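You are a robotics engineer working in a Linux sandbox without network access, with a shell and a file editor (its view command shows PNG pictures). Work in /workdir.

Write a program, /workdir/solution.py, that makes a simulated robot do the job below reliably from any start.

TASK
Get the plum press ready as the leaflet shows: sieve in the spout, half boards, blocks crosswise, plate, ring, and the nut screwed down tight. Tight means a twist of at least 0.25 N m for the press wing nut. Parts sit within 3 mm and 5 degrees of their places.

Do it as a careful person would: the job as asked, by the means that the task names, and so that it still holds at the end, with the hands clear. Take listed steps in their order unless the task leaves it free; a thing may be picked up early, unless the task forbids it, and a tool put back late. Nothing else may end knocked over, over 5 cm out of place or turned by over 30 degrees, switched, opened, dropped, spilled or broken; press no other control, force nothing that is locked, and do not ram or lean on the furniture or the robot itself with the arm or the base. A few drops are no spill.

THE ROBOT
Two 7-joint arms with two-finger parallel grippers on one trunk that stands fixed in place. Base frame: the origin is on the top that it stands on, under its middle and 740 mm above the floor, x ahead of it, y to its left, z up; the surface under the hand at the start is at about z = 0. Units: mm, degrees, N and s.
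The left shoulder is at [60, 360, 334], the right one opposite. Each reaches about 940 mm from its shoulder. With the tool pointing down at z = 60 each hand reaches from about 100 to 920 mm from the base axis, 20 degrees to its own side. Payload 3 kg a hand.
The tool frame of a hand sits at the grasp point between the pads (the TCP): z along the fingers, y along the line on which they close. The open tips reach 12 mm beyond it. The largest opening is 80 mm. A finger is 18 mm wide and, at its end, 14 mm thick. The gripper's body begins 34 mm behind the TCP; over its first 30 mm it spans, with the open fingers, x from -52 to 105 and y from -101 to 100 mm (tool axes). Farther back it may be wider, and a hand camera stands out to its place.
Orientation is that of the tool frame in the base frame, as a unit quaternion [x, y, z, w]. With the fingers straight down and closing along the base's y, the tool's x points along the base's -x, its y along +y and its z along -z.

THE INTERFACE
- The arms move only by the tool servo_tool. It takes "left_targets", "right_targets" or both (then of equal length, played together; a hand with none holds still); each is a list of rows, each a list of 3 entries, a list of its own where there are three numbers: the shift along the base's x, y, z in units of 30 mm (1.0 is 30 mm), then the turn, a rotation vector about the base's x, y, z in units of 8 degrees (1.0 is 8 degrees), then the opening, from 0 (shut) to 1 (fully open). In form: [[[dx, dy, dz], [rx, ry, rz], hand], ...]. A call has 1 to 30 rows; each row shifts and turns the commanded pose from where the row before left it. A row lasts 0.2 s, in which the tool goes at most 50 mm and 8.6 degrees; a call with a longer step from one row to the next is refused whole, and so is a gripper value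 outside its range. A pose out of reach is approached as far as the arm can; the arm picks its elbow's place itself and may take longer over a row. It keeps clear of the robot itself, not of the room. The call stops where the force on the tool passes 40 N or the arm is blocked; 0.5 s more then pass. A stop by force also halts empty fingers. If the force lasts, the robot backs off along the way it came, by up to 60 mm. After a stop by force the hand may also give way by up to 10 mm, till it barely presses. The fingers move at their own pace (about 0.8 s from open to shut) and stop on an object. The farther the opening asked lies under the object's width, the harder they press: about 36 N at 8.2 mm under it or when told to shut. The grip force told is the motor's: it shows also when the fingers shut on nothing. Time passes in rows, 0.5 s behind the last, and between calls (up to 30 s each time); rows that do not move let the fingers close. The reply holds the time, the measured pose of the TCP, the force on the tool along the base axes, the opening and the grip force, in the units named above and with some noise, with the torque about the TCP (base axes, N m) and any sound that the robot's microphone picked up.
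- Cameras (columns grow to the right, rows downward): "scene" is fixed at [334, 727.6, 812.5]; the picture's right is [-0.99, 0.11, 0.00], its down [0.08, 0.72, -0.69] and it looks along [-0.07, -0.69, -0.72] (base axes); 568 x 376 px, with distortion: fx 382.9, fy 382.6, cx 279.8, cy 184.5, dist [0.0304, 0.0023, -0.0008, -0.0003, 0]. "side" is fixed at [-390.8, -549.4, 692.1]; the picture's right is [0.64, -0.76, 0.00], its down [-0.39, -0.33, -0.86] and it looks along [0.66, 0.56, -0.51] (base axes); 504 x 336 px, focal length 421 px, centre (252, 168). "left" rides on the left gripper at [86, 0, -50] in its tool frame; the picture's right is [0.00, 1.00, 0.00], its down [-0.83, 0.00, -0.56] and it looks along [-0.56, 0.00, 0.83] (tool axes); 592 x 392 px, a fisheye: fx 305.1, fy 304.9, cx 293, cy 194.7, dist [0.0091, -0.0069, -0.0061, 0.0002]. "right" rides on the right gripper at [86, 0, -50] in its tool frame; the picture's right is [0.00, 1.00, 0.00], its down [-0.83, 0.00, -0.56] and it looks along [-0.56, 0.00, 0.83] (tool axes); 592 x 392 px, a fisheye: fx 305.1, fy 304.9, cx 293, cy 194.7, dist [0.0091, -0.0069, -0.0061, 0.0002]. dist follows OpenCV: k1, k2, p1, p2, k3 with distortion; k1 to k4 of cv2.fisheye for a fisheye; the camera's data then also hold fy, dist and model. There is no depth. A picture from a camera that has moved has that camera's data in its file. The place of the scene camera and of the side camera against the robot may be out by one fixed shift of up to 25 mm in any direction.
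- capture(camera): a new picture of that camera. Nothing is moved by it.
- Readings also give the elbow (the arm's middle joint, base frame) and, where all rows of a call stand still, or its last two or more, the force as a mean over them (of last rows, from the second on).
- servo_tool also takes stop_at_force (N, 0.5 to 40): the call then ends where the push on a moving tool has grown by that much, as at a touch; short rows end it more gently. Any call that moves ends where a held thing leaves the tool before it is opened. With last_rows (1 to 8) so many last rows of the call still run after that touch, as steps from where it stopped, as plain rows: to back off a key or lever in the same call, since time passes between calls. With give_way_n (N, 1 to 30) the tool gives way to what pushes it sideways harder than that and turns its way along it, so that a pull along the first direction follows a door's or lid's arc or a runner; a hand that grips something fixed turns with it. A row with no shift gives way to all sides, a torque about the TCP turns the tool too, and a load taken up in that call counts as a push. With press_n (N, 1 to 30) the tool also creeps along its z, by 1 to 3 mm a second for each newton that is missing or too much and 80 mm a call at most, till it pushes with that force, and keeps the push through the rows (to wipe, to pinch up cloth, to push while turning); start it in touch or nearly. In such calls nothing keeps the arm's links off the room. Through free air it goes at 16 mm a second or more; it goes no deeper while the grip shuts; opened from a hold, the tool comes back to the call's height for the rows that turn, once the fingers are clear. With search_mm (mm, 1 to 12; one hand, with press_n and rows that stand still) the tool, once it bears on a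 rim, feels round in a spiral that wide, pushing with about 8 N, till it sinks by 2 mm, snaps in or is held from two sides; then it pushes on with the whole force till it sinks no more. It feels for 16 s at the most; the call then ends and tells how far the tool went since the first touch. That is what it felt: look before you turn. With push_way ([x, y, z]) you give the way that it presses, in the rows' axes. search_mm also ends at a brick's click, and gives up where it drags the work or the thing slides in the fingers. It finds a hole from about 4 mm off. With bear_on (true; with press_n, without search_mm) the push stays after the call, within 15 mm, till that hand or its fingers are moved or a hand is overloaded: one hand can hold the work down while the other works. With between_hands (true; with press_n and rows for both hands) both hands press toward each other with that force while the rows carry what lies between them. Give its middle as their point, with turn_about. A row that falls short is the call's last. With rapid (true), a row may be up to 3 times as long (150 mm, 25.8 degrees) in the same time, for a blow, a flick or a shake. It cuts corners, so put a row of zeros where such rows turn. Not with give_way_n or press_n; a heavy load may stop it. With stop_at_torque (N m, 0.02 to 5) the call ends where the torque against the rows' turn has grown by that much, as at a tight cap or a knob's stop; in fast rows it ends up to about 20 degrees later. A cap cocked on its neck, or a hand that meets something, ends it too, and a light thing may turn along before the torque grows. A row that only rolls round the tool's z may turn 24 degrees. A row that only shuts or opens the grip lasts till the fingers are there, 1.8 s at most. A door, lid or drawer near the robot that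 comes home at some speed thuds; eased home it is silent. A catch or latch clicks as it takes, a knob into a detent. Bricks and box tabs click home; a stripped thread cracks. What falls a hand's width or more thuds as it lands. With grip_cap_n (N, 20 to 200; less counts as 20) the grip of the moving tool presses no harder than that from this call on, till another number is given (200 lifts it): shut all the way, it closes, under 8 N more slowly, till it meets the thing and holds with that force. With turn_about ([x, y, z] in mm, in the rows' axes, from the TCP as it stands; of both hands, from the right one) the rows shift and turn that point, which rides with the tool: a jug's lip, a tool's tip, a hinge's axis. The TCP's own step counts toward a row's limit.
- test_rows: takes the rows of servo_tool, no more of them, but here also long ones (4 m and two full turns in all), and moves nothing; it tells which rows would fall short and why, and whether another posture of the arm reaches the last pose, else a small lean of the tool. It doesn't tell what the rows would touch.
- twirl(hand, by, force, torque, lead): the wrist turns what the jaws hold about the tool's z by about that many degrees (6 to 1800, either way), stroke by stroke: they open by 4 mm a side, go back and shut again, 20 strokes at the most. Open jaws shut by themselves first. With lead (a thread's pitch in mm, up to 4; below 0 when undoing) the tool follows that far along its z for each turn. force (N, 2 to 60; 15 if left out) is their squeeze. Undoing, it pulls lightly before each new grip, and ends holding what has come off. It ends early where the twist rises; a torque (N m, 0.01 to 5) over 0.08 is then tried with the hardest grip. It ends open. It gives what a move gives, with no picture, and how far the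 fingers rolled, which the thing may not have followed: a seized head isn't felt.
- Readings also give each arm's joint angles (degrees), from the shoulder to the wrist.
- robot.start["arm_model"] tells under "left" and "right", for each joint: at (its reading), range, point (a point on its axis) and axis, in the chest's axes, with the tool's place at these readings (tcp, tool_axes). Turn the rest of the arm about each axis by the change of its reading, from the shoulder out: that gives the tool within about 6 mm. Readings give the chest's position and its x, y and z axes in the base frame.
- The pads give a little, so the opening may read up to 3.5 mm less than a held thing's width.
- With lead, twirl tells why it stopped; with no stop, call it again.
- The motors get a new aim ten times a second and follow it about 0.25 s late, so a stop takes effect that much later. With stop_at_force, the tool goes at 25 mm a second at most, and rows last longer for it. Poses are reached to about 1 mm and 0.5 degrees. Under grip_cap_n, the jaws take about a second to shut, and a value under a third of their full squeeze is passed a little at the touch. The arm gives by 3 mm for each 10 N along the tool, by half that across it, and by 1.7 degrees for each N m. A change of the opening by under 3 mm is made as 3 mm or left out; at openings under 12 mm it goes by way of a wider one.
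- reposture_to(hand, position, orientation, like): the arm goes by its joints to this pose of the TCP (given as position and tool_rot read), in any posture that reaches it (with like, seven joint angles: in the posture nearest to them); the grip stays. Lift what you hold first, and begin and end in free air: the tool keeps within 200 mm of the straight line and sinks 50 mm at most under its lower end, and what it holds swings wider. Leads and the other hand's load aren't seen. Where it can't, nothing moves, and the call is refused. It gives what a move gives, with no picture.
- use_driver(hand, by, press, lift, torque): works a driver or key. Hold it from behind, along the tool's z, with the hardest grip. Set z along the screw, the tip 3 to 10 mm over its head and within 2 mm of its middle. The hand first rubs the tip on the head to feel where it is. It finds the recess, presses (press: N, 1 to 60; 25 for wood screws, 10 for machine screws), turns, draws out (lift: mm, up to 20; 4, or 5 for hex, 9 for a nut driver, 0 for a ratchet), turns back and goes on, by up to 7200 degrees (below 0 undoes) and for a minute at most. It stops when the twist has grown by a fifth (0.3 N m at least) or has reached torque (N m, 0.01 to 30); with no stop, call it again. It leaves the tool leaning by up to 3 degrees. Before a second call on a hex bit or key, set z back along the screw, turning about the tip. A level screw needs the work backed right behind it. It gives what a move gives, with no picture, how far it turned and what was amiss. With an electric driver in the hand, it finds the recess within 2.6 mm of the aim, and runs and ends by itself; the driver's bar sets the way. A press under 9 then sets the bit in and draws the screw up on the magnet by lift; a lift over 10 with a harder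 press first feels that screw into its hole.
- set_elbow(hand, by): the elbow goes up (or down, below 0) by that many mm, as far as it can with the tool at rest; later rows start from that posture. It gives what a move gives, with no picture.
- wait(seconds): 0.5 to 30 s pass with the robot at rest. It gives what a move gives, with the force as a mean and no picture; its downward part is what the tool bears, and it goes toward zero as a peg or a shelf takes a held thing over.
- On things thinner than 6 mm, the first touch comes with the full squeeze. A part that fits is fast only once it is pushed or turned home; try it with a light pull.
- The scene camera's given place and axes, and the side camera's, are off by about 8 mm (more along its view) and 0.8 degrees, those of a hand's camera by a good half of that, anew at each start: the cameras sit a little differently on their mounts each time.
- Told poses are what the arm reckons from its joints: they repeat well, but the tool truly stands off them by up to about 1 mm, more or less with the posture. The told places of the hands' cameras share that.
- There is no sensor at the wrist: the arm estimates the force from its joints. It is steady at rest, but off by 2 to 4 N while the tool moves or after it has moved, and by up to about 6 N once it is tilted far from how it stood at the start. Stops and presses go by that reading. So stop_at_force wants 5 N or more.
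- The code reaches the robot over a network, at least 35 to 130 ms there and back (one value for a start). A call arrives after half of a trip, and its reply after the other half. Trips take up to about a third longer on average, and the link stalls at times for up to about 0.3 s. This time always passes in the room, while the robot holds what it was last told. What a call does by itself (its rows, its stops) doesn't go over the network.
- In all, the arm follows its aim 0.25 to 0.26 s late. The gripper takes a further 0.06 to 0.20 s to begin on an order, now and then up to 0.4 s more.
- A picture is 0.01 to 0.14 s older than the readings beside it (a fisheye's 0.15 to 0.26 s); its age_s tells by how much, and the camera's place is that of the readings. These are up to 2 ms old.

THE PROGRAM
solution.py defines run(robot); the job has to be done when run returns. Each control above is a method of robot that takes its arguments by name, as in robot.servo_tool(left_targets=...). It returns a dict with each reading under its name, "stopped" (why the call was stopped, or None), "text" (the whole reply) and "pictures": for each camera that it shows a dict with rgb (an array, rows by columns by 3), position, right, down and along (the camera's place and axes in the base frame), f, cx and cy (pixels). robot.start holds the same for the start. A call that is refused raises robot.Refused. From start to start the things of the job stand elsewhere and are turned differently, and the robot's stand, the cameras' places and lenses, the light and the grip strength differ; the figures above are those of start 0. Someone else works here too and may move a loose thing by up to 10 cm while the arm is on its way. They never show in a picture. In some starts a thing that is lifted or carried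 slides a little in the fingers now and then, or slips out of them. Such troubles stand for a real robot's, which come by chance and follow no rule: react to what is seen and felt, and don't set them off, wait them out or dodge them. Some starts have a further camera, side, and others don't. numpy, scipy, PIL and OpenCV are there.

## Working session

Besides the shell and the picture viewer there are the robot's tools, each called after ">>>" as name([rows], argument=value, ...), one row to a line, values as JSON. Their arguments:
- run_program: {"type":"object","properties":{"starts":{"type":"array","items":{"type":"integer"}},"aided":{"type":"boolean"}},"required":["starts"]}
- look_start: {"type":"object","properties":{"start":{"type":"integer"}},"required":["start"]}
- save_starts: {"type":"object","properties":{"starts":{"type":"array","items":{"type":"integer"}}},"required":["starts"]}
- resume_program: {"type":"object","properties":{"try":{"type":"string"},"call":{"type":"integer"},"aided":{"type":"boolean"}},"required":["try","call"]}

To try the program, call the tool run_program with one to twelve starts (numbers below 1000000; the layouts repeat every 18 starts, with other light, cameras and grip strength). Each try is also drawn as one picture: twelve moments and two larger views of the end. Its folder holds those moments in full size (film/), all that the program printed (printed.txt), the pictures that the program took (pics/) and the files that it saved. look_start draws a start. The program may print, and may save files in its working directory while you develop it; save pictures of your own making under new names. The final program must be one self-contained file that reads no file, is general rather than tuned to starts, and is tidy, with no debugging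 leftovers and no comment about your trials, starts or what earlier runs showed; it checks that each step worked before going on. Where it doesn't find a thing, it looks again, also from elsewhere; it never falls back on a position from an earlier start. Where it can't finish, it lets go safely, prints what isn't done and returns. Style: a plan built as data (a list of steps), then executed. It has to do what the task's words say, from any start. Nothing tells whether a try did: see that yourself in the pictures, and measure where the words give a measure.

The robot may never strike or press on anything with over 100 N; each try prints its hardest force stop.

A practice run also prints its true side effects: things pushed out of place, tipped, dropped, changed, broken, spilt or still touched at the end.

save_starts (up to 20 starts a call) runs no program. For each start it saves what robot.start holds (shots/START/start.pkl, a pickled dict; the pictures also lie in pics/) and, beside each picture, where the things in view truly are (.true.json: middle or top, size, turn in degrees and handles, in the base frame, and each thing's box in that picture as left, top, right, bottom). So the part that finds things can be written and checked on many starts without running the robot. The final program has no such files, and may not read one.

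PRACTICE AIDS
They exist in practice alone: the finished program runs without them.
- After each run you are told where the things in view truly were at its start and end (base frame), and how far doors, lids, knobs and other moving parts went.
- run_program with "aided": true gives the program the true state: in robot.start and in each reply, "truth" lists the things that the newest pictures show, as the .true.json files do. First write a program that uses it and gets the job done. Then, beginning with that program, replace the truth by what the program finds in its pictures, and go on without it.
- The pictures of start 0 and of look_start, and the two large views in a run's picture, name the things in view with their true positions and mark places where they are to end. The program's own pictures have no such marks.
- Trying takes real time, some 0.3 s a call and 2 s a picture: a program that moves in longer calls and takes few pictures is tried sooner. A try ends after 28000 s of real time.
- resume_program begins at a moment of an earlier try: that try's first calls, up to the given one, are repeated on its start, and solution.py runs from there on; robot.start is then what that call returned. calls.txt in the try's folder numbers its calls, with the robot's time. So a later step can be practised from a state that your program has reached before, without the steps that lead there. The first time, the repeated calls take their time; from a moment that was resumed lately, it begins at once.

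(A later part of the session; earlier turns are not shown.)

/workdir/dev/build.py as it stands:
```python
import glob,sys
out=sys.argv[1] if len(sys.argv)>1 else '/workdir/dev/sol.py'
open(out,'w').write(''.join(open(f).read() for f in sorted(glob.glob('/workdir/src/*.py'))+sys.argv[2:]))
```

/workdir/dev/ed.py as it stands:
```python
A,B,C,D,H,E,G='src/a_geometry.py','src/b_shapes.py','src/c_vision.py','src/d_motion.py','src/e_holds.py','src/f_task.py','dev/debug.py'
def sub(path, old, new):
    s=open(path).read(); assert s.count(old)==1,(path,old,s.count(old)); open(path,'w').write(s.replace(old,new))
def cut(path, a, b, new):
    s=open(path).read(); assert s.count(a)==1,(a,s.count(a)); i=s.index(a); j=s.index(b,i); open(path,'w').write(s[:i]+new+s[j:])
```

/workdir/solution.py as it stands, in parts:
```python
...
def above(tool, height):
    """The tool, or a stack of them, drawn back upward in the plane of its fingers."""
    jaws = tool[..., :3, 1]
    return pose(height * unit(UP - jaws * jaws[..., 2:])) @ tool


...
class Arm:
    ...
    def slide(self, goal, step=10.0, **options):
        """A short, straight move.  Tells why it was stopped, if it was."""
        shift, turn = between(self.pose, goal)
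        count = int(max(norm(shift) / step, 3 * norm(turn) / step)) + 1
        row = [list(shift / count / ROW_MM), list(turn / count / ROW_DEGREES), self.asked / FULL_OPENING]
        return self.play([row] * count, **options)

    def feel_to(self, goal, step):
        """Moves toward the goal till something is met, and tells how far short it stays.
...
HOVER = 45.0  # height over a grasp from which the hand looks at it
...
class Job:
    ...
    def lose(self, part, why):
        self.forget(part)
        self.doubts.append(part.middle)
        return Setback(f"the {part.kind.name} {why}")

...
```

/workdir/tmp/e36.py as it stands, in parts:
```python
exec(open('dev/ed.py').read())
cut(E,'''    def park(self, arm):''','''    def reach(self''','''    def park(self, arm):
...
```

>>> run_program(starts=[173,176,178,3,11], aided=true)

```text
start 173: the program ran to its end; ended at 408 s after 160 calls; force stops 0; side effects: none; picture: runs/044_start173/film.png
truly, at the start (base frame, mm): half board middle [178.0, -275.0, 14.0], turned -87.0 degrees; half board middle [455.0, -330.0, 14.0], turned -98.0 degrees; notched block middle [376.0, -27.0, 11.0], turned 10.0 degrees; notched block middle [212.0, 62.0, 11.0], turned 9.0 degrees; notched block middle [147.0, 118.0, 11.0], turned -4.0 degrees; notched block middle [404.0, 31.0, 11.0], turned -3.0 degrees; notched block middle [282.0, 113.0, 11.0], turned 2.0 degrees; notched block middle [295.0, 198.0, 11.0], turned 36.0 degrees; pressure plate middle [162.0, -485.0, 11.0], turned -74.0 degrees; thrust ring middle [318.0, -483.0, 5.0], turned -114.0 degrees; juice sieve middle [370.0, -392.0, 15.0], turned -75.0 degrees; press wing nut middle [573.0, -261.0, 12.0], turned -69.0 degrees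; press leaflet middle [623.0, 27.0, 133.0], turned -90.0 degrees
truly, at the end (base frame, mm): half board middle [216.0, -372.0, 14.0], turned -87.0 degrees; half board middle [457.0, -362.0, 14.0], turned -98.0 degrees; notched block middle [376.0, -27.0, 11.0], turned 10.0 degrees; notched block middle [212.0, 62.0, 11.0], turned 9.0 degrees; notched block middle [147.0, 118.0, 11.0], turned -4.0 degrees; notched block middle [404.0, 31.0, 11.0], turned -3.0 degrees; notched block middle [282.0, 113.0, 11.0], turned 2.0 degrees; notched block middle [382.0, 238.0, 11.0], turned 36.0 degrees; pressure plate middle [139.0, -509.0, 11.0], turned -74.0 degrees; thrust ring middle [305.0, -514.0, 5.0], turned -114.0 degrees; juice sieve middle [340.0, -397.0, 20.0], turned -87.0 degrees; press wing nut middle [543.0, -274.0, 12.0], turned -69.0 degrees; press leaflet middle [623.0, 27.0, 133.0], turned -90.0 degrees; enamel beaker middle [233.0, -150.0, 26.0], turned -90.0 degrees
sieve  into the open tilt/roll [ 24. -17.] shift 35 miss (array([ 4., -5.]), 70)
ring  into the open tilt/roll [43. -6.] shift 35 miss (array([-2.,  0.]), 0)
board  into the open tilt/roll [46. -1.] shift 105 miss (array([-3.,  0.]), 0)
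board  into the open tilt/roll [30. -9.] shift 34 miss (array([-1.,  0.]), 0)
plate  into the open tilt/roll [ 52. -19.] shift 36 miss (array([-1.,  0.]), 0)
nut  into the open tilt/roll [-25.  41.] shift 33 miss (array([-1., -1.]), 0)
block  into the open tilt/roll [32. 16.] shift 4 miss (array([-15., -89.]), 0)
block no drag
quit

start 176: the program ran to its end; ended at 480 s after 172 calls; force stops 0; side effects: none; picture: runs/044_start176/film.png
truly, at the start (base frame, mm): half board middle [248.0, -25.0, 14.0], turned -122.0 degrees; half board middle [357.0, -64.0, 14.0], turned -87.0 degrees; notched block middle [193.0, 248.0, 11.0], turned -29.0 degrees; notched block middle [277.0, 339.0, 11.0], turned -23.0 degrees; notched block middle [217.0, 416.0, 11.0], turned 0.0 degrees; notched block middle [472.0, 205.0, 11.0], turned 25.0 degrees; notched block middle [464.0, 318.0, 11.0], turned -13.0 degrees; notched block middle [377.0, 441.0, 11.0], turned -21.0 degrees; pressure plate middle [159.0, -155.0, 11.0], turned -90.0 degrees; thrust ring middle [288.0, -167.0, 5.0], turned -75.0 degrees; juice sieve middle [463.0, -26.0, 15.0], turned -79.0 degrees; press wing nut middle [471.0, 56.0, 12.0], turned -73.0 degrees
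truly, at the end (base frame, mm): half board middle [261.0, -58.0, 14.0], turned -122.0 degrees; half board middle [392.0, -124.0, 14.0], turned -78.0 degrees; notched block middle [193.0, 248.0, 11.0], turned -29.0 degrees; notched block middle [277.0, 339.0, 11.0], turned -23.0 degrees; notched block middle [217.0, 416.0, 11.0], turned 0.0 degrees; notched block middle [459.0, 235.0, 11.0], turned 29.0 degrees; notched block middle [464.0, 318.0, 11.0], turned -13.0 degrees; notched block middle [377.0, 441.0, 11.0], turned -21.0 degrees; pressure plate middle [160.0, -188.0, 11.0], turned -91.0 degrees; thrust ring middle [314.0, -192.0, 5.0], turned -75.0 degrees; juice sieve middle [451.0, -46.0, 19.0], turned -49.0 degrees; press wing nut middle [468.0, 55.0, 12.0], turned -75.0 degrees; enamel beaker middle [233.0, 150.0, 26.0], turned -90.0 degrees
board t where it was tilt/roll [29. -7.] shift 9 miss (array([ 39., -67.]), 0)
board  into the open tilt/roll [ 31. -15.] shift 33 miss (array([-0., -1.]), 0)
plate  into the open tilt/roll [46. -3.] shift 33 miss (array([1., 1.]), 0)
ring  into the open tilt/roll [44. -4.] shift 36 miss (array([1., 1.]), 0)
sieve  into the open tilt/roll [ 25. -11.] shift 32 miss (array([ 1., 10.]), 71)
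nut  into the open tilt/roll [43. 14.] shift 35 miss (array([-28.,  23.]), 0)
block  into the open tilt/roll [26. 11.] shift 36 miss (array([ 1., -2.]), 0)
block t where it was tilt/roll [ 11. -41.] shift 4 miss (array([-0.,  3.]), 0)
quit

start 178: the program ran to its end; ended at 458 s after 176 calls; force stops 0; side effects: none; picture: runs/044_start178/film.png
truly, at the start (base frame, mm): half board middle [66.0, -140.0, 14.0], turned -121.0 degrees; half board middle [441.0, -74.0, 14.0], turned -54.0 degrees; notched block middle [165.0, 85.0, 11.0], turned 0.0 degrees; notched block middle [104.0, 132.0, 11.0], turned 0.0 degrees; notched block middle [154.0, 222.0, 11.0], turned 9.0 degrees; notched block middle [402.0, 177.0, 11.0], turned 3.0 degrees; notched block middle [371.0, 238.0, 11.0], turned 4.0 degrees; notched block middle [308.0, 350.0, 11.0], turned -18.0 degrees; pressure plate middle [206.0, -366.0, 11.0], turned -125.0 degrees; thrust ring middle [259.0, -238.0, 5.0], turned -111.0 degrees; juice sieve middle [417.0, -324.0, 15.0], turned -55.0 degrees; press wing nut middle [441.0, -193.0, 12.0], turned -84.0 degrees; press leaflet middle [623.0, 368.0, 133.0], turned -88.0 degrees
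truly, at the end (base frame, mm): half board middle [80.0, -171.0, 14.0], turned -121.0 degrees; half board middle [475.0, -73.0, 14.0], turned -53.0 degrees; notched block middle [165.0, 85.0, 11.0], turned 0.0 degrees; notched block middle [104.0, 132.0, 11.0], turned 0.0 degrees; notched block middle [187.0, 222.0, 11.0], turned 8.0 degrees; notched block middle [402.0, 177.0, 11.0], turned 3.0 degrees; notched block middle [386.0, 267.0, 11.0], turned 2.0 degrees; notched block middle [308.0, 350.0, 11.0], turned -18.0 degrees; pressure plate middle [220.0, -397.0, 11.0], turned -125.0 degrees; thrust ring middle [283.0, -262.0, 5.0], turned -111.0 degrees; juice sieve middle [395.0, -337.0, 19.0], turned -71.0 degrees; press wing nut middle [441.0, -225.0, 12.0], turned -86.0 degrees; enamel beaker middle [183.0, 0.0, 26.0], turned -90.0 degrees; press leaflet middle [623.0, 368.0, 133.0], turned -88.0 degrees
ring  into the open tilt/roll [ 37. -32.] shift 33 miss (array([ 1., -1.]), 0)
board  into the open tilt/roll [35. -5.] shift 33 miss (array([-0., -0.]), 0)
plate  into the open tilt/roll [53. -4.] shift 35 miss (array([1., 0.]), 0)
board  into the open tilt/roll [ 34. -15.] shift 34 miss (array([ 1., -0.]), 0)
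sieve  into the open tilt/roll [17. -9.] shift 35 miss (array([11.,  0.]), 71)
nut  into the open tilt/roll [ 10. -12.] shift 32 miss (array([-0.,  1.]), 0)
block  into the open tilt/roll [ 21. -13.] shift 34 miss (array([-1., -2.]), 0)
block  into the open tilt/roll [52.  5.] shift 32 miss (array([ 0., -1.]), 0)
quit

start 3: the program ran to its end; ended at 445 s after 173 calls; force stops 0; side effects: none; picture: runs/044_start3/film.png
truly, at the start (base frame, mm): half board middle [218.0, -268.0, 14.0], turned -60.0 degrees; half board middle [362.0, -184.0, 14.0], turned -113.0 degrees; notched block middle [251.0, 105.0, 11.0], turned -26.0 degrees; notched block middle [219.0, 198.0, 11.0], turned -9.0 degrees; notched block middle [199.0, 273.0, 11.0], turned -1.0 degrees; notched block middle [433.0, 126.0, 11.0], turned -4.0 degrees; notched block middle [346.0, 189.0, 11.0], turned 20.0 degrees; notched block middle [358.0, 293.0, 11.0], turned 24.0 degrees; pressure plate middle [276.0, -448.0, 11.0], turned -113.0 degrees; thrust ring middle [382.0, -362.0, 5.0], turned -63.0 degrees; juice sieve middle [472.0, -276.0, 15.0], turned -125.0 degrees; press wing nut middle [500.0, -180.0, 12.0], turned -101.0 degrees; press leaflet middle [651.0, 182.0, 133.0], turned -74.0 degrees
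truly, at the end (base frame, mm): half board middle [218.0, -301.0, 14.0], turned -60.0 degrees; half board middle [376.0, -216.0, 14.0], turned -113.0 degrees; notched block middle [251.0, 105.0, 11.0], turned -26.0 degrees; notched block middle [219.0, 198.0, 11.0], turned -9.0 degrees; notched block middle [199.0, 273.0, 11.0], turned -1.0 degrees; notched block middle [433.0, 126.0, 11.0], turned -4.0 degrees; notched block middle [378.0, 203.0, 11.0], turned 20.0 degrees; notched block middle [335.0, 317.0, 11.0], turned 25.0 degrees; pressure plate middle [264.0, -478.0, 11.0], turned -112.0 degrees; thrust ring middle [395.0, -393.0, 5.0], turned -63.0 degrees; juice sieve middle [488.0, -286.0, 15.0], turned -132.0 degrees; press wing nut middle [535.0, -180.0, 12.0], turned -102.0 degrees; enamel beaker middle [233.0, -50.0, 26.0], turned -90.0 degrees; press leaflet middle [651.0, 182.0, 133.0], turned -74.0 degrees
ring  into the open tilt/roll [-1. 36.] shift 34 miss (array([-1.,  1.]), 0)
board  into the open tilt/roll [ 52. -23.] shift 33 miss (array([-1.,  1.]), 0)
sieve  into the open tilt/roll [12. -9.] shift 24 miss (array([ 6., 14.]), 0)
plate  into the open tilt/roll [44. -7.] shift 34 miss (array([0., 2.]), 0)
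board  into the open tilt/roll [49. -4.] shift 35 miss (array([-0.,  2.]), 0)
nut  into the open tilt/roll [ 40. -13.] shift 35 miss (array([-1.,  1.]), 0)
block  into the open tilt/roll [21. 12.] shift 34 miss (array([-1., -1.]), 0)
block  into the open tilt/roll [ 13. -23.] shift 35 miss (array([1., 0.]), 0)
quit

start 11: the program ran to its end; ended at 477 s after 178 calls; force stops 0; side effects: none; picture: runs/044_start11/film.png
truly, at the start (base frame, mm): half board middle [178.0, -275.0, 14.0], turned -87.0 degrees; half board middle [455.0, -330.0, 14.0], turned -98.0 degrees; notched block middle [376.0, -27.0, 11.0], turned 10.0 degrees; notched block middle [212.0, 62.0, 11.0], turned 9.0 degrees; notched block middle [147.0, 118.0, 11.0], turned -4.0 degrees; notched block middle [404.0, 31.0, 11.0], turned -3.0 degrees; notched block middle [282.0, 113.0, 11.0], turned 2.0 degrees; notched block middle [295.0, 198.0, 11.0], turned 36.0 degrees; pressure plate middle [162.0, -485.0, 11.0], turned -74.0 degrees; thrust ring middle [318.0, -483.0, 5.0], turned -114.0 degrees; juice sieve middle [370.0, -392.0, 15.0], turned -75.0 degrees; press wing nut middle [573.0, -261.0, 12.0], turned -69.0 degrees; press leaflet middle [623.0, 27.0, 133.0], turned -90.0 degrees; enamel beaker middle [233.0, -150.0, 26.0], turned -90.0 degrees
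truly, at the end (base frame, mm): half board middle [187.0, -292.0, 14.0], turned -95.0 degrees; half board middle [456.0, -364.0, 14.0], turned -98.0 degrees; notched block middle [376.0, -27.0, 11.0], turned 10.0 degrees; notched block middle [212.0, 62.0, 11.0], turned 9.0 degrees; notched block middle [147.0, 118.0, 11.0], turned -4.0 degrees; notched block middle [392.0, 62.0, 11.0], turned -3.0 degrees; notched block middle [282.0, 113.0, 11.0], turned 2.0 degrees; notched block middle [309.0, 230.0, 11.0], turned 36.0 degrees; pressure plate middle [139.0, -510.0, 11.0], turned -74.0 degrees; thrust ring middle [306.0, -514.0, 5.0], turned -114.0 degrees; juice sieve middle [338.0, -399.0, 20.0], turned -74.0 degrees; press wing nut middle [568.0, -267.0, 12.0], turned -70.0 degrees; enamel beaker middle [233.0, -150.0, 26.0], turned -90.0 degrees; press leaflet middle [623.0, 27.0, 133.0], turned -90.0 degrees
sieve  into the open tilt/roll [ 21. -14.] shift 35 miss (array([ 4., -6.]), 70)
ring  into the open tilt/roll [42. -9.] shift 34 miss (array([2., 1.]), 0)
board  into the open tilt/roll [ 48. -26.] shift 47 miss (array([-8., 28.]), 0)
board  into the open tilt/roll [48. -8.] shift 35 miss (array([0., 0.]), 0)
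plate  into the open tilt/roll [52. -4.] shift 35 miss (array([1., 0.]), 0)
nut  into the open tilt/roll [55. -6.] shift 34 miss (array([26.,  8.]), 0)
block  into the open tilt/roll [30. 11.] shift 36 miss (array([-1., -0.]), 0)
block  into the open tilt/roll [26.  8.] shift 35 miss (array([1., 0.]), 0)
quit
```

```bash
cd /workdir && ls runs | tail -6 && tail -n 22 runs/044_start173/debug.txt | sed 's/the force on the tool changed by as much as was asked; the commanded pose now lies on the row.s line, as far along as the tool got/FORCE/' | cut -c1-220; python dev/build.py tmp/clean_v3.py && diff tmp/clean_v2.py tmp/clean_v3.py
```

```text
043_start7
044_start11
044_start173
044_start176
044_start178
044_start3
[123 298]   STOPPED servo_tool stopped in row 3 (right hand): FORCE [('right', array([ 151., -528.,   45.]), array([-11.,  21., -31., 158.,  -6.,  57.,  -0.]))]
[123 299]   slide right err [ 1.   2.  15.4  0.4 -0.   0.2] F [-0.9 -0.8  0.6] w 79.9 stopped in row 3 (right hand): FORCE
[125 304]   slide right err [ 1.3  0.  -0.2  0.1 -0.3 -0.2] F [ 4.9  3.7 10.8] w 79.9 None
[130 308]    fit plate  0.85 moved [ 1.4 -0.5 -0.   0.   0.   0. ] at [ 140.4 -509.5   -0.6]  pic 130
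[133 343]   travel right [528.  12. 104.  42. -25.  41.] err [-0.3  0.2 -0.3 -0.1 -0.3 -0.1] q [ -3.  30.   3. 114.  42.  68. -92.]
[133 343]   REACH right [505.  13.  68.  41. -25.  41.] opening 80.0
[135 344]    fit nut  0.67 moved [-0.   0.4 -0.2  0.   0.  -0.1] at [ 574.8 -258.9   -0.2] pic 135 
[137 345]   STOPPED servo_tool stopped in row 8 (right hand): FORCE [('right', array([ 552., -246.,   69.]), array([ -3.,  32.,   4., 119.,  44.,  63., -96.]))]
[137 348]   slide right err [10.2 -2.7 13.9 -0.1 -0.5 -0.1] F [2.  0.6 1.8] w 79.9 stopped in row 8 (right hand): FORCE
[138 348]   STOPPED servo_tool stopped in row 4 (right hand): FORCE [('right', array([ 552., -246.,   69.]), array([ -3.,  32.,   4., 118.,  44.,  63., -96.]))]
[138 349]   slide right err [ 9.9 -3.  14.  -0.  -0.1 -0.2] F [0.9 0.2 2.6] w 79.9 stopped in row 4 (right hand): FORCE
[140 354]   slide right err [ 2.  -0.3  0.  -0.  -0.   0.1] F [6.  2.8 7.7] w 79.6 None
[145 358]    fit nut  0.70 moved [ 1.5  1.4 -0.1  0.   0.   0.2] at [ 544.5 -272.6   -0.3]  pic 145
[147 392]   travel right [503. -41. 400.  41.  20.   0.] err [-0.1  0.5 -0.1 -0.2  0.   0. ] q [-17.  -0. -20. 107. -12.  90. -34.]
[149 395]   travel left [261. -28.  94.  48.  31.  17.] err [-0.4  0.2  0.7 -0.2 -0.1 -0.1] q [ 24.   2.   0. 158.  10.  55.  31.]
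[149 395]   REACH left [254. -26.  50.  46.  31.  17.] opening 80.0
[151 397]    fit block  0.97 moved [-0.3  0.2  0.2  0.   0.  -0.3] at [295.1 198.2   0.2] pic 151 
[153 401]   slide left err [-0.3 -1.2 -0.1  0.   0.2  0.2] F [ 1.6 -0.9 -1.1] w 79.9 None
[155 403]   STOPPED servo_tool stopped in row 4 (left hand): FORCE [('left', array([289., 253.,  27.]), array([ 22.,  16.,   0., 157.,  11.,  43.,  26.]))]
[155 404]   slide left err [-11.5 -28.8  -0.4  -0.7   0.2  -0.6] F [ 1.3 -0.6 -1. ] w 79.9 stopped in row 4 (left hand): FORCE
[160 408]    fit block  0.14 moved [ 0.4 -5.5  0.3  0.   0.   1.1] at [282.4 107.5   0.5]  pic 160
[160 408] END cpu 519
1243c1243,1244
<     """Many poses in which a finger of the open hand bears on the top of the part, and how askew each is."""
---
>     """Many poses in which a finger of the open hand bears on the top of the part, and how unsure each is.
>     They lie along the part's highest face, and the sure ones have solid stuff right under the finger."""
1246c1247,1248
<     spots = points.mean(0) + np.outer(share, part.pose[:3, size.argmax()] * (size.max() / 2 - 16))
---
>     face = points[points[:, 2] > points[:, 2].max() - 2] if part.flat else points
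>     spots = face.mean(0) + np.outer(share, part.pose[:3, size.argmax()] * (size.max() / 2 - 16))
1248c1250,1251
<     return fingers_at(spots, heading, tilt, roll), np.abs(np.abs(roll) - 10) / 30 + 2 * np.abs(share)
---
>     hollow = part.distance(spots - 8 * UP) > -2.5
>     return fingers_at(spots, heading, tilt, roll), np.abs(np.abs(roll) - 10) / 30 + 2 * np.abs(share) + 10 * hollow
1289a1293
> BEARING_DOWN = {"press_n": 10, "push_way": [0, 0, -1]}  # how a fingertip bears on a part that it draws along
1616c1620,1621
<                     arm.slide(above(touch, -8), 2, stop_at_force=6)
---
>                     arm.feel_to(above(touch, -16), 2)
>                     arm.play(arm.rows([arm.pose] * 6), **BEARING_DOWN)
1618c1623
<                     arm.slide(shifted(start, *shift), 5, press_n=8, push_way=[0, 0, -1], stop_at_force=15)
---
>                     arm.slide(shifted(start, *shift), 2.5, stop_at_force=15, **BEARING_DOWN)
```

```bash
cd /workdir && python - <<'E'
exec(open('dev/ed.py').read())
sub(E,'''                    arm.feel_to(above(touch, -16), 2)
''','''                    if arm.feel_to(above(touch, -16), 2) < 2.5:
                        arm.slide(above(touch, HOVER))
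                        raise self.lose(part, "was not felt under the fingertip")
''')
E
python dev/build.py solution.py && cp solution.py tmp/clean_v3.py && python -c "import ast;ast.parse(open('solution.py').read())" && awk 'length>120' solution.py | wc -l && grep -n "def draw_out" -A18 solution.py
```

```text
0
1614:    def draw_out(self, parts):
1615-        for part in (part for part in parts if part.middle[2] < 30):
1616-            for arm, touch, shift in islice(self.drags(part), 8):
1617-                if self.reach(arm, touch, FULL_OPENING):
1618-                    self.confirm(arm, part)
1619-                    arm.slide(above(touch, 8))
1620-                    if arm.feel_to(above(touch, -16), 2) < 2.5:
1621-                        arm.slide(above(touch, HOVER))
1622-                        raise self.lose(part, "was not felt under the fingertip")
1623-                    arm.play(arm.rows([arm.pose] * 6), **BEARING_DOWN)
1624-                    start = arm.pose
1625-                    arm.slide(shifted(start, *shift), 2.5, stop_at_force=15, **BEARING_DOWN)
1626-                    part.pose = shifted(part.pose, *between(start, arm.pose)[0][:2])
1627-                    arm.slide(above(arm.pose, HOVER))
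1628-                    raise Setback(f"the {part.kind.name} had to be drawn into the open")
1629-
1630-    def neighbours(self, parts):
1631-        """The loose parts that crowd one of these, nearest first."""
1632-        points = np.vstack([part.points for part in parts])
```

>>> run_program(starts=[183,184,185,186,187,188,189,190,191,193,194,195])

```text
start 183: the program ran to its end; ended at 9021 s after 6605 calls; force stops 0; side effects: none; picture: runs/045_start183/film.png
truly, at the start (base frame, mm): half board middle [218.0, -268.0, 14.0], turned -60.0 degrees; half board middle [362.0, -184.0, 14.0], turned -113.0 degrees; notched block middle [251.0, 105.0, 11.0], turned -26.0 degrees; notched block middle [219.0, 198.0, 11.0], turned -9.0 degrees; notched block middle [199.0, 273.0, 11.0], turned -1.0 degrees; notched block middle [433.0, 126.0, 11.0], turned -4.0 degrees; notched block middle [345.0, 189.0, 11.0], turned 20.0 degrees; notched block middle [358.0, 293.0, 11.0], turned 24.0 degrees; pressure plate middle [276.0, -448.0, 11.0], turned -113.0 degrees; thrust ring middle [382.0, -362.0, 5.0], turned -63.0 degrees; juice sieve middle [472.0, -276.0, 15.0], turned -125.0 degrees; press wing nut middle [500.0, -180.0, 12.0], turned -101.0 degrees; press leaflet middle [651.0, 182.0, 133.0], turned -74.0 degrees
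truly, at the end (base frame, mm): half board middle [381.0, -50.0, 178.0], turned -90.0 degrees; half board middle [387.0, -90.0, 14.0], turned -113.0 degrees; notched block middle [251.0, 105.0, 11.0], turned -26.0 degrees; notched block middle [219.0, 198.0, 11.0], turned -9.0 degrees; notched block middle [199.0, 273.0, 11.0], turned -1.0 degrees; notched block middle [433.0, 126.0, 11.0], turned -4.0 degrees; notched block middle [345.0, 189.0, 11.0], turned 20.0 degrees; notched block middle [358.0, 293.0, 11.0], turned 24.0 degrees; pressure plate middle [276.0, -448.0, 11.0], turned -113.0 degrees; thrust ring middle [382.0, -362.0, 5.0], turned -63.0 degrees; juice sieve middle [232.0, -50.0, 99.0], turned 25.0 degrees; press wing nut middle [500.0, -180.0, 12.0], turned -101.0 degrees
near half board: the board is not where it was
near half board: the board can't be got at
near half board: the board can't be got at
near half board: the part had to change its hold
near half board: an earlier step has to be done again
far half board: the part had to change its hold
far half board: the board is not where it was
near half board: the board can't be got at
near half board: the board can't be got at
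near half board: the board can't be got at
near half board: the board can't be got at
near half board: the board can't be got at
near half board: the board can't be got at
near half board: the board can't be got at
near half board: the board can't be got at
near half board: the board can't be got at
near half board: the board can't be got at
near half board: the board can't be got at
near half board: the board can't be got at
near half board: the board can't be got at
near half board: the board can't be got at
near half board: the board can't be got at
near half board: the board can't be got at
near half board: the board can't be got at
near half board: the board can't be got at
near half board: the board can't be got at
Not done: near half board; layer 1, block 1; layer 1, block 2; layer 2, block 1; layer 2, block 2; layer 3, block 1; layer 3, block 2; plate; ring; nut on the spindle; nut screwed down tight; hands clear

start 184: the program ran to its end; ended at 965 s after 558 calls; force stops 0; side effects: none; picture: runs/045_start184/film.png
truly, at the start (base frame, mm): half board middle [230.0, -96.0, 14.0], turned -126.0 degrees; half board middle [402.0, -123.0, 14.0], turned -99.0 degrees; notched block middle [271.0, 218.0, 11.0], turned 25.0 degrees; notched block middle [252.0, 302.0, 11.0], turned -4.0 degrees; notched block middle [284.0, 395.0, 11.0], turned -31.0 degrees; notched block middle [497.0, 121.0, 11.0], turned 18.0 degrees; notched block middle [419.0, 213.0, 11.0], turned -7.0 degrees; notched block middle [426.0, 364.0, 11.0], turned 23.0 degrees; pressure plate middle [218.0, -278.0, 11.0], turned -95.0 degrees; thrust ring middle [434.0, -306.0, 5.0], turned -57.0 degrees; juice sieve middle [510.0, -222.0, 15.0], turned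 -93.0 degrees; press wing nut middle [530.0, -105.0, 12.0], turned -54.0 degrees; press leaflet middle [632.0, 393.0, 133.0], turned -98.0 degrees
truly, at the end (base frame, mm): half board middle [319.0, 50.0, 178.0], turned 90.0 degrees; half board middle [382.0, 51.0, 178.0], turned -90.0 degrees; notched block middle [350.0, 17.0, 223.0], turned 0.0 degrees; notched block middle [350.0, 17.0, 189.0], turned 0.0 degrees; notched block middle [350.0, 82.0, 189.0], turned 0.0 degrees; notched block middle [351.0, 82.0, 223.0], turned 0.0 degrees; notched block middle [318.0, 50.0, 206.0], turned -90.0 degrees; notched block middle [382.0, 50.0, 206.0], turned -90.0 degrees; pressure plate middle [350.0, 50.0, 244.0], turned -49.0 degrees; thrust ring middle [349.0, 50.0, 259.0], turned 3.0 degrees; juice sieve middle [233.0, 50.0, 99.0], turned 27.0 degrees; press wing nut middle [350.0, 50.0, 275.0], turned -48.0 degrees; press leaflet middle [632.0, 393.0, 133.0], turned -98.0 degrees
near half board: the part had to change its hold
layer 3, block 2: the part had to change its hold
plate: the plate slipped out of the hand
The press is ready.

start 185: the program ran to its end; ended at 836 s after 497 calls; force stops 0; side effects: none; picture: runs/045_start185/film.png
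truly, at the start (base frame, mm): half board middle [178.0, -127.0, 14.0], turned -89.0 degrees; half board middle [312.0, -180.0, 14.0], turned -87.0 degrees; notched block middle [214.0, 93.0, 11.0], turned -10.0 degrees; notched block middle [203.0, 166.0, 11.0], turned -18.0 degrees; notched block middle [207.0, 259.0, 11.0], turned -22.0 degrees; notched block middle [394.0, 114.0, 11.0], turned 14.0 degrees; notched block middle [355.0, 213.0, 11.0], turned -4.0 degrees; notched block middle [368.0, 322.0, 11.0], turned 18.0 degrees; pressure plate middle [222.0, -374.0, 11.0], turned -109.0 degrees; thrust ring middle [369.0, -309.0, 5.0], turned -72.0 degrees; juice sieve middle [394.0, -200.0, 15.0], turned -103.0 degrees; press wing nut middle [479.0, -135.0, 12.0], turned -89.0 degrees; press leaflet middle [645.0, 360.0, 133.0], turned -104.0 degrees
truly, at the end (base frame, mm): half board middle [318.0, 1.0, 178.0], turned 89.0 degrees; half board middle [381.0, -1.0, 178.0], turned -90.0 degrees; notched block middle [351.0, 32.0, 223.0], turned 180.0 degrees; notched block middle [350.0, -32.0, 223.0], turned 0.0 degrees; notched block middle [381.0, -1.0, 206.0], turned -90.0 degrees; notched block middle [317.0, -1.0, 206.0], turned -91.0 degrees; notched block middle [350.0, 33.0, 189.0], turned 0.0 degrees; notched block middle [349.0, -32.0, 189.0], turned 0.0 degrees; pressure plate middle [350.0, 0.0, 244.0], turned -49.0 degrees; thrust ring middle [350.0, 0.0, 259.0], turned -42.0 degrees; juice sieve middle [233.0, -1.0, 99.0], turned 47.0 degrees; press wing nut middle [350.0, 0.0, 276.0], turned -35.0 degrees; press leaflet middle [645.0, 360.0, 133.0], turned -104.0 degrees
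near half board: the part had to change its hold
The press is ready.

start 186: the program ran to its end; ended at 0 s after 0 calls; force stops 0; side effects: none; picture: runs/045_start186/film.png
truly, at the start (base frame, mm): half board middle [216.0, 2.0, 14.0], turned -99.0 degrees; half board middle [336.0, -24.0, 14.0], turned -63.0 degrees; notched block middle [221.0, 306.0, 11.0], turned 10.0 degrees; notched block middle [239.0, 380.0, 11.0], turned -5.0 degrees; notched block middle [281.0, 500.0, 11.0], turned -33.0 degrees; notched block middle [411.0, 325.0, 11.0], turned -23.0 degrees; notched block middle [397.0, 400.0, 11.0], turned -6.0 degrees; notched block middle [410.0, 474.0, 11.0], turned 6.0 degrees; pressure plate middle [131.0, -160.0, 11.0], turned -118.0 degrees; thrust ring middle [258.0, -179.0, 5.0], turned -94.0 degrees; juice sieve middle [330.0, -165.0, 15.0], turned -98.0 degrees; press wing nut middle [451.0, -45.0, 12.0], turned -77.0 degrees
truly, at the end (base frame, mm): half board middle [216.0, 2.0, 14.0], turned -99.0 degrees; half board middle [336.0, -24.0, 14.0], turned -63.0 degrees; notched block middle [221.0, 306.0, 11.0], turned 10.0 degrees; notched block middle [239.0, 380.0, 11.0], turned -5.0 degrees; notched block middle [281.0, 500.0, 11.0], turned -33.0 degrees; notched block middle [411.0, 325.0, 11.0], turned -23.0 degrees; notched block middle [397.0, 400.0, 11.0], turned -6.0 degrees; notched block middle [410.0, 474.0, 11.0], turned 6.0 degrees; pressure plate middle [131.0, -160.0, 11.0], turned -118.0 degrees; thrust ring middle [258.0, -179.0, 5.0], turned -94.0 degrees; juice sieve middle [330.0, -165.0, 15.0], turned -98.0 degrees; press wing nut middle [451.0, -45.0, 12.0], turned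 -77.0 degrees
find the press and its parts: the left arm has no clear way
find the press and its parts: the left arm has no clear way
find the press and its parts: the left arm has no clear way
find the press and its parts: the left arm has no clear way
find the press and its parts: the left arm has no clear way
find the press and its parts: the left arm has no clear way
find the press and its parts: the left arm has no clear way
find the press and its parts: the left arm has no clear way
find the press and its parts: the left arm has no clear way
find the press and its parts: the left arm has no clear way
find the press and its parts: the left arm has no clear way
find the press and its parts: the left arm has no clear way
find the press and its parts: the left arm has no clear way
find the press and its parts: the left arm has no clear way
find the press and its parts: the left arm has no clear way
find the press and its parts: the left arm has no clear way
find the press and its parts: the left arm has no clear way
find the press and its parts: the left arm has no clear way
find the press and its parts: the left arm has no clear way
find the press and its parts: the left arm has no clear way
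find the press and its parts: the left arm has no clear way
find the press and its parts: the left arm has no clear way
find the press and its parts: the left arm has no clear way
find the press and its parts: the left arm has no clear way
Not done: find the press and its parts; sieve in the spout; far half board; near half board; layer 1, block 1; layer 1, block 2; layer 2, block 1; layer 2, block 2; layer 3, block 1; layer 3, block 2; plate; ring; nut on the spindle; nut screwed down tight; hands clear

start 187: the program ran to its end; ended at 1106 s after 595 calls; force stops 0; side effects: none; picture: runs/045_start187/film.png
truly, at the start (base frame, mm): half board middle [145.0, 31.0, 14.0], turned -58.0 degrees; half board middle [445.0, 11.0, 14.0], turned -98.0 degrees; notched block middle [187.0, 254.0, 11.0], turned 31.0 degrees; notched block middle [279.0, 337.0, 11.0], turned -15.0 degrees; notched block middle [221.0, 398.0, 11.0], turned -1.0 degrees; notched block middle [409.0, 285.0, 11.0], turned -18.0 degrees; notched block middle [384.0, 398.0, 11.0], turned 4.0 degrees; notched block middle [381.0, 483.0, 11.0], turned 19.0 degrees; pressure plate middle [143.0, -163.0, 11.0], turned -78.0 degrees; thrust ring middle [292.0, -139.0, 5.0], turned -108.0 degrees; juice sieve middle [442.0, -154.0, 15.0], turned -89.0 degrees; press wing nut middle [561.0, 98.0, 12.0], turned -94.0 degrees; press leaflet middle [650.0, 465.0, 133.0], turned -102.0 degrees
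truly, at the end (base frame, mm): half board middle [319.0, 150.0, 178.0], turned 90.0 degrees; half board middle [382.0, 151.0, 178.0], turned -90.0 degrees; notched block middle [318.0, 150.0, 206.0], turned 91.0 degrees; notched block middle [350.0, 182.0, 223.0], turned 0.0 degrees; notched block middle [382.0, 150.0, 206.0], turned -90.0 degrees; notched block middle [350.0, 118.0, 223.0], turned 0.0 degrees; notched block middle [350.0, 182.0, 189.0], turned 0.0 degrees; notched block middle [350.0, 117.0, 189.0], turned 0.0 degrees; pressure plate middle [350.0, 150.0, 244.0], turned -32.0 degrees; thrust ring middle [351.0, 149.0, 259.0], turned -97.0 degrees; juice sieve middle [233.0, 149.0, 99.0], turned 31.0 degrees; press wing nut middle [350.0, 150.0, 276.0], turned -34.0 degrees; press leaflet middle [650.0, 465.0, 133.0], turned -102.0 degrees
layer 1, block 2: the block is not where it was
layer 2, block 2: the block had to be drawn into the open
layer 2, block 2: the part had to change its hold
layer 3, block 1: the block had to be drawn into the open
layer 3, block 1: the block has shifted
layer 3, block 2: the part had to change its hold
The press is ready.

start 188: the program ran to its end; ended at 920 s after 541 calls; force stops 0; side effects: none; picture: runs/045_start188/film.png
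truly, at the start (base frame, mm): half board middle [198.0, -227.0, 14.0], turned -98.0 degrees; half board middle [304.0, -229.0, 14.0], turned -117.0 degrees; notched block middle [219.0, 60.0, 11.0], turned -26.0 degrees; notched block middle [172.0, 184.0, 11.0], turned -11.0 degrees; notched block middle [269.0, 278.0, 11.0], turned -19.0 degrees; notched block middle [404.0, 76.0, 11.0], turned 24.0 degrees; notched block middle [318.0, 173.0, 11.0], turned 14.0 degrees; notched block middle [421.0, 274.0, 11.0], turned 4.0 degrees; pressure plate middle [231.0, -380.0, 11.0], turned -80.0 degrees; thrust ring middle [414.0, -246.0, 5.0], turned -99.0 degrees; juice sieve middle [551.0, -332.0, 15.0], turned -79.0 degrees; press wing nut middle [495.0, -246.0, 12.0], turned -91.0 degrees; press leaflet middle [618.0, 265.0, 133.0], turned -81.0 degrees
truly, at the end (base frame, mm): half board middle [319.0, -50.0, 178.0], turned 90.0 degrees; half board middle [381.0, -51.0, 178.0], turned -90.0 degrees; notched block middle [350.0, -18.0, 223.0], turned 180.0 degrees; notched block middle [318.0, -49.0, 206.0], turned -90.0 degrees; notched block middle [351.0, -83.0, 189.0], turned 0.0 degrees; notched block middle [382.0, -50.0, 206.0], turned -90.0 degrees; notched block middle [350.0, -18.0, 189.0], turned 0.0 degrees; notched block middle [349.0, -82.0, 223.0], turned 0.0 degrees; pressure plate middle [350.0, -50.0, 244.0], turned -20.0 degrees; thrust ring middle [350.0, -50.0, 259.0], turned -39.0 degrees; juice sieve middle [233.0, -50.0, 99.0], turned 111.0 degrees; press wing nut middle [350.0, -50.0, 276.0], turned -41.0 degrees; press leaflet middle [618.0, 265.0, 133.0], turned -81.0 degrees
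near half board: the board is not where it was
layer 1, block 1: the block slipped out of the hand
The press is ready.

start 189: the program ran to its end; ended at 988 s after 618 calls; force stops 0; side effects: none; picture: runs/045_start189/film.png
truly, at the start (base frame, mm): half board middle [127.0, -208.0, 14.0], turned -118.0 degrees; half board middle [247.0, -169.0, 14.0], turned -84.0 degrees; notched block middle [235.0, 113.0, 11.0], turned -9.0 degrees; notched block middle [194.0, 203.0, 11.0], turned 1.0 degrees; notched block middle [249.0, 260.0, 11.0], turned 18.0 degrees; notched block middle [360.0, 116.0, 11.0], turned 15.0 degrees; notched block middle [372.0, 192.0, 11.0], turned -12.0 degrees; notched block middle [395.0, 279.0, 11.0], turned -25.0 degrees; pressure plate middle [274.0, -439.0, 11.0], turned -87.0 degrees; thrust ring middle [455.0, -270.0, 5.0], turned -125.0 degrees; juice sieve middle [343.0, -206.0, 15.0], turned -102.0 degrees; press wing nut middle [558.0, -172.0, 12.0], turned -86.0 degrees; press leaflet middle [640.0, 271.0, 133.0], turned -71.0 degrees
truly, at the end (base frame, mm): half board middle [381.0, -49.0, 178.0], turned -89.0 degrees; half board middle [319.0, -49.0, 178.0], turned 90.0 degrees; notched block middle [350.0, -18.0, 223.0], turned 180.0 degrees; notched block middle [382.0, -50.0, 206.0], turned -90.0 degrees; notched block middle [350.0, -18.0, 189.0], turned 0.0 degrees; notched block middle [350.0, -83.0, 223.0], turned 0.0 degrees; notched block middle [318.0, -50.0, 206.0], turned -90.0 degrees; notched block middle [350.0, -82.0, 189.0], turned 0.0 degrees; pressure plate middle [350.0, -50.0, 244.0], turned -14.0 degrees; thrust ring middle [350.0, -50.0, 259.0], turned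 -65.0 degrees; juice sieve middle [233.0, -50.0, 99.0], turned 108.0 degrees; press wing nut middle [350.0, -50.0, 276.0], turned -23.0 degrees; press leaflet middle [640.0, 271.0, 133.0], turned -71.0 degrees
near half board: the part had to change its hold
near half board: the board slipped out of the hand
near half board: the board slipped out of the hand
layer 1, block 2: the block slipped out of the hand
The press is ready.

start 190: the program ran to its end; ended at 803 s after 494 calls; force stops 0; side effects: none; picture: runs/045_start190/film.png
truly, at the start (base frame, mm): half board middle [183.0, -148.0, 14.0], turned -87.0 degrees; half board middle [276.0, -159.0, 14.0], turned -73.0 degrees; notched block middle [234.0, 144.0, 11.0], turned -6.0 degrees; notched block middle [243.0, 210.0, 11.0], turned -8.0 degrees; notched block middle [283.0, 342.0, 11.0], turned 15.0 degrees; notched block middle [421.0, 171.0, 11.0], turned 9.0 degrees; notched block middle [404.0, 237.0, 11.0], turned 2.0 degrees; notched block middle [414.0, 291.0, 11.0], turned 9.0 degrees; pressure plate middle [218.0, -333.0, 11.0], turned -102.0 degrees; thrust ring middle [396.0, -353.0, 5.0], turned -70.0 degrees; juice sieve middle [440.0, -207.0, 15.0], turned -81.0 degrees; press wing nut middle [563.0, -72.0, 12.0], turned -90.0 degrees; press leaflet middle [607.0, 331.0, 133.0], turned -96.0 degrees
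truly, at the end (base frame, mm): half board middle [318.0, 0.0, 178.0], turned 90.0 degrees; half board middle [382.0, -1.0, 178.0], turned -91.0 degrees; notched block middle [350.0, 33.0, 223.0], turned 180.0 degrees; notched block middle [350.0, -32.0, 223.0], turned 0.0 degrees; notched block middle [350.0, -33.0, 189.0], turned 0.0 degrees; notched block middle [318.0, 0.0, 206.0], turned -90.0 degrees; notched block middle [382.0, 0.0, 206.0], turned -90.0 degrees; notched block middle [350.0, 33.0, 189.0], turned 0.0 degrees; pressure plate middle [350.0, 0.0, 244.0], turned -57.0 degrees; thrust ring middle [351.0, 0.0, 259.0], turned -40.0 degrees; juice sieve middle [232.0, -1.0, 99.0], turned 100.0 degrees; press wing nut middle [350.0, 0.0, 276.0], turned -31.0 degrees; press leaflet middle [607.0, 331.0, 133.0], turned -96.0 degrees
The press is ready.

start 191: the program ran to its end; ended at 901 s after 510 calls; force stops 0; side effects: none; picture: runs/045_start191/film.png
truly, at the start (base frame, mm): half board middle [178.0, -275.0, 14.0], turned -87.0 degrees; half board middle [455.0, -330.0, 14.0], turned -98.0 degrees; notched block middle [376.0, -27.0, 11.0], turned 10.0 degrees; notched block middle [212.0, 62.0, 11.0], turned 9.0 degrees; notched block middle [147.0, 118.0, 11.0], turned -4.0 degrees; notched block middle [404.0, 31.0, 11.0], turned -3.0 degrees; notched block middle [282.0, 113.0, 11.0], turned 2.0 degrees; notched block middle [295.0, 198.0, 11.0], turned 36.0 degrees; pressure plate middle [162.0, -485.0, 11.0], turned -74.0 degrees; thrust ring middle [318.0, -483.0, 5.0], turned -114.0 degrees; juice sieve middle [370.0, -392.0, 15.0], turned -75.0 degrees; press wing nut middle [573.0, -261.0,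 12.0], turned -69.0 degrees; press leaflet middle [623.0, 27.0, 133.0], turned -90.0 degrees
truly, at the end (base frame, mm): half board middle [318.0, -150.0, 178.0], turned 90.0 degrees; half board middle [381.0, -150.0, 178.0], turned -90.0 degrees; notched block middle [350.0, -118.0, 223.0], turned 0.0 degrees; notched block middle [382.0, -150.0, 206.0], turned -90.0 degrees; notched block middle [318.0, -150.0, 206.0], turned -91.0 degrees; notched block middle [349.0, -183.0, 223.0], turned 0.0 degrees; notched block middle [350.0, -117.0, 189.0], turned 0.0 degrees; notched block middle [349.0, -183.0, 189.0], turned 0.0 degrees; pressure plate middle [350.0, -150.0, 244.0], turned 30.0 degrees; thrust ring middle [349.0, -150.0, 259.0], turned -54.0 degrees; juice sieve middle [233.0, -150.0, 99.0], turned 91.0 degrees; press wing nut middle [350.0, -150.0, 276.0], turned -35.0 degrees
near half board: the board had to be drawn into the open
near half board: the board is not where it was
near half board: the board had to be drawn into the open
The press is ready.

start 193: the program ran to its end; ended at 1069 s after 626 calls; force stops 0; side effects: none; picture: runs/045_start193/film.png
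truly, at the start (base frame, mm): half board middle [212.0, -234.0, 14.0], turned -89.0 degrees; half board middle [359.0, -216.0, 14.0], turned -65.0 degrees; notched block middle [255.0, 56.0, 11.0], turned 39.0 degrees; notched block middle [249.0, 146.0, 11.0], turned 10.0 degrees; notched block middle [175.0, 232.0, 11.0], turned -19.0 degrees; notched block middle [401.0, 109.0, 11.0], turned -3.0 degrees; notched block middle [395.0, 192.0, 11.0], turned 7.0 degrees; notched block middle [312.0, 289.0, 11.0], turned -17.0 degrees; pressure plate middle [281.0, -403.0, 11.0], turned -114.0 degrees; thrust ring middle [404.0, -398.0, 5.0], turned -64.0 degrees; juice sieve middle [518.0, -338.0, 15.0], turned -108.0 degrees; press wing nut middle [484.0, -232.0, 12.0], turned -67.0 degrees; press leaflet middle [595.0, 218.0, 133.0], turned -94.0 degrees
truly, at the end (base frame, mm): half board middle [381.0, -49.0, 178.0], turned -90.0 degrees; half board middle [318.0, -50.0, 178.0], turned 90.0 degrees; notched block middle [350.0, -18.0, 223.0], turned 0.0 degrees; notched block middle [318.0, -51.0, 206.0], turned -90.0 degrees; notched block middle [350.0, -18.0, 189.0], turned 0.0 degrees; notched block middle [350.0, -83.0, 223.0], turned 0.0 degrees; notched block middle [382.0, -51.0, 206.0], turned -90.0 degrees; notched block middle [350.0, -82.0, 189.0], turned 0.0 degrees; pressure plate middle [350.0, -51.0, 244.0], turned -52.0 degrees; thrust ring middle [350.0, -50.0, 259.0], turned 9.0 degrees; juice sieve middle [234.0, -50.0, 99.0], turned 71.0 degrees; press wing nut middle [350.0, -50.0, 275.0], turned -47.0 degrees; press leaflet middle [595.0, 218.0, 133.0], turned -94.0 degrees
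far half board: the board is not where it was
far half board: the board slipped out of the hand
near half board: the board slipped out of the hand
layer 1, block 1: the block slipped out of the hand
layer 3, block 2: the block had to be drawn into the open
The press is ready.

start 194: the program ran to its end; ended at 1063 s after 562 calls; force stops 0; side effects: none; picture: runs/045_start194/film.png
truly, at the start (base frame, mm): half board middle [248.0, -25.0, 14.0], turned -122.0 degrees; half board middle [357.0, -64.0, 14.0], turned -87.0 degrees; notched block middle [193.0, 248.0, 11.0], turned -29.0 degrees; notched block middle [277.0, 339.0, 11.0], turned -23.0 degrees; notched block middle [217.0, 416.0, 11.0], turned 0.0 degrees; notched block middle [472.0, 205.0, 11.0], turned 25.0 degrees; notched block middle [464.0, 318.0, 11.0], turned -13.0 degrees; notched block middle [377.0, 441.0, 11.0], turned -21.0 degrees; pressure plate middle [159.0, -155.0, 11.0], turned -90.0 degrees; thrust ring middle [288.0, -167.0, 5.0], turned -75.0 degrees; juice sieve middle [463.0, -26.0, 15.0], turned -79.0 degrees; press wing nut middle [471.0, 56.0, 12.0], turned -73.0 degrees; press leaflet middle [666.0, 415.0, 133.0], turned -93.0 degrees; enamel beaker middle [233.0, 150.0, 26.0], turned -90.0 degrees
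truly, at the end (base frame, mm): half board middle [318.0, 149.0, 178.0], turned 90.0 degrees; half board middle [381.0, 149.0, 178.0], turned -91.0 degrees; notched block middle [350.0, 182.0, 223.0], turned 0.0 degrees; notched block middle [350.0, 118.0, 223.0], turned 0.0 degrees; notched block middle [350.0, 182.0, 189.0], turned 0.0 degrees; notched block middle [319.0, 150.0, 206.0], turned -90.0 degrees; notched block middle [382.0, 150.0, 206.0], turned -90.0 degrees; notched block middle [350.0, 117.0, 189.0], turned 0.0 degrees; pressure plate middle [350.0, 150.0, 244.0], turned -45.0 degrees; thrust ring middle [349.0, 150.0, 259.0], turned -45.0 degrees; juice sieve middle [234.0, 149.0, 99.0], turned -4.0 degrees; press wing nut middle [350.0, 150.0, 276.0], turned -27.0 degrees
layer 3, block 1: the part had to change its hold
layer 3, block 2: the block can't be got at
layer 3, block 2: the block had to be drawn into the open
layer 3, block 2: the part had to change its hold
The press is ready.

start 195: the program ran to its end; ended at 899 s after 513 calls; force stops 0; side effects: none; picture: runs/045_start195/film.png
truly, at the start (base frame, mm): half board middle [198.0, -140.0, 14.0], turned -74.0 degrees; half board middle [320.0, -212.0, 14.0], turned -86.0 degrees; notched block middle [187.0, 139.0, 11.0], turned -17.0 degrees; notched block middle [134.0, 221.0, 11.0], turned 25.0 degrees; notched block middle [276.0, 350.0, 11.0], turned 4.0 degrees; notched block middle [319.0, 137.0, 11.0], turned 22.0 degrees; notched block middle [344.0, 235.0, 11.0], turned 0.0 degrees; notched block middle [317.0, 287.0, 11.0], turned -9.0 degrees; pressure plate middle [207.0, -364.0, 11.0], turned -109.0 degrees; thrust ring middle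 [353.0, -346.0, 5.0], turned -120.0 degrees; juice sieve middle [473.0, -264.0, 15.0], turned -114.0 degrees; press wing nut middle [419.0, -172.0, 12.0], turned -73.0 degrees; press leaflet middle [582.0, 350.0, 133.0], turned -72.0 degrees
truly, at the end (base frame, mm): half board middle [269.0, 0.0, 178.0], turned 91.0 degrees; half board middle [332.0, -1.0, 178.0], turned -90.0 degrees; notched block middle [300.0, -32.0, 223.0], turned 180.0 degrees; notched block middle [300.0, 32.0, 223.0], turned 0.0 degrees; notched block middle [300.0, -32.0, 189.0], turned 0.0 degrees; notched block middle [300.0, 32.0, 189.0], turned 0.0 degrees; notched block middle [332.0, 0.0, 206.0], turned -90.0 degrees; notched block middle [268.0, 0.0, 206.0], turned -90.0 degrees; pressure plate middle [300.0, 0.0, 244.0], turned -49.0 degrees; thrust ring middle [299.0, 0.0, 259.0], turned -90.0 degrees; juice sieve middle [183.0, 0.0, 99.0], turned 80.0 degrees; press wing nut middle [300.0, 0.0, 276.0], turned -34.0 degrees; press leaflet middle [582.0, 350.0, 133.0], turned -72.0 degrees
near half board: the part had to change its hold
layer 3, block 2: the block had to be drawn into the open
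The press is ready.
```

>>> save_starts(starts=[186,183])

```text
shots/186: start.pkl, pics/000_scene.true.json, pics/000_right.true.json, pics/000_left.true.json, pics/000_side.true.json
shots/183: start.pkl, pics/000_scene.true.json, pics/000_right.true.json, pics/000_left.true.json, pics/000_side.true.json
```

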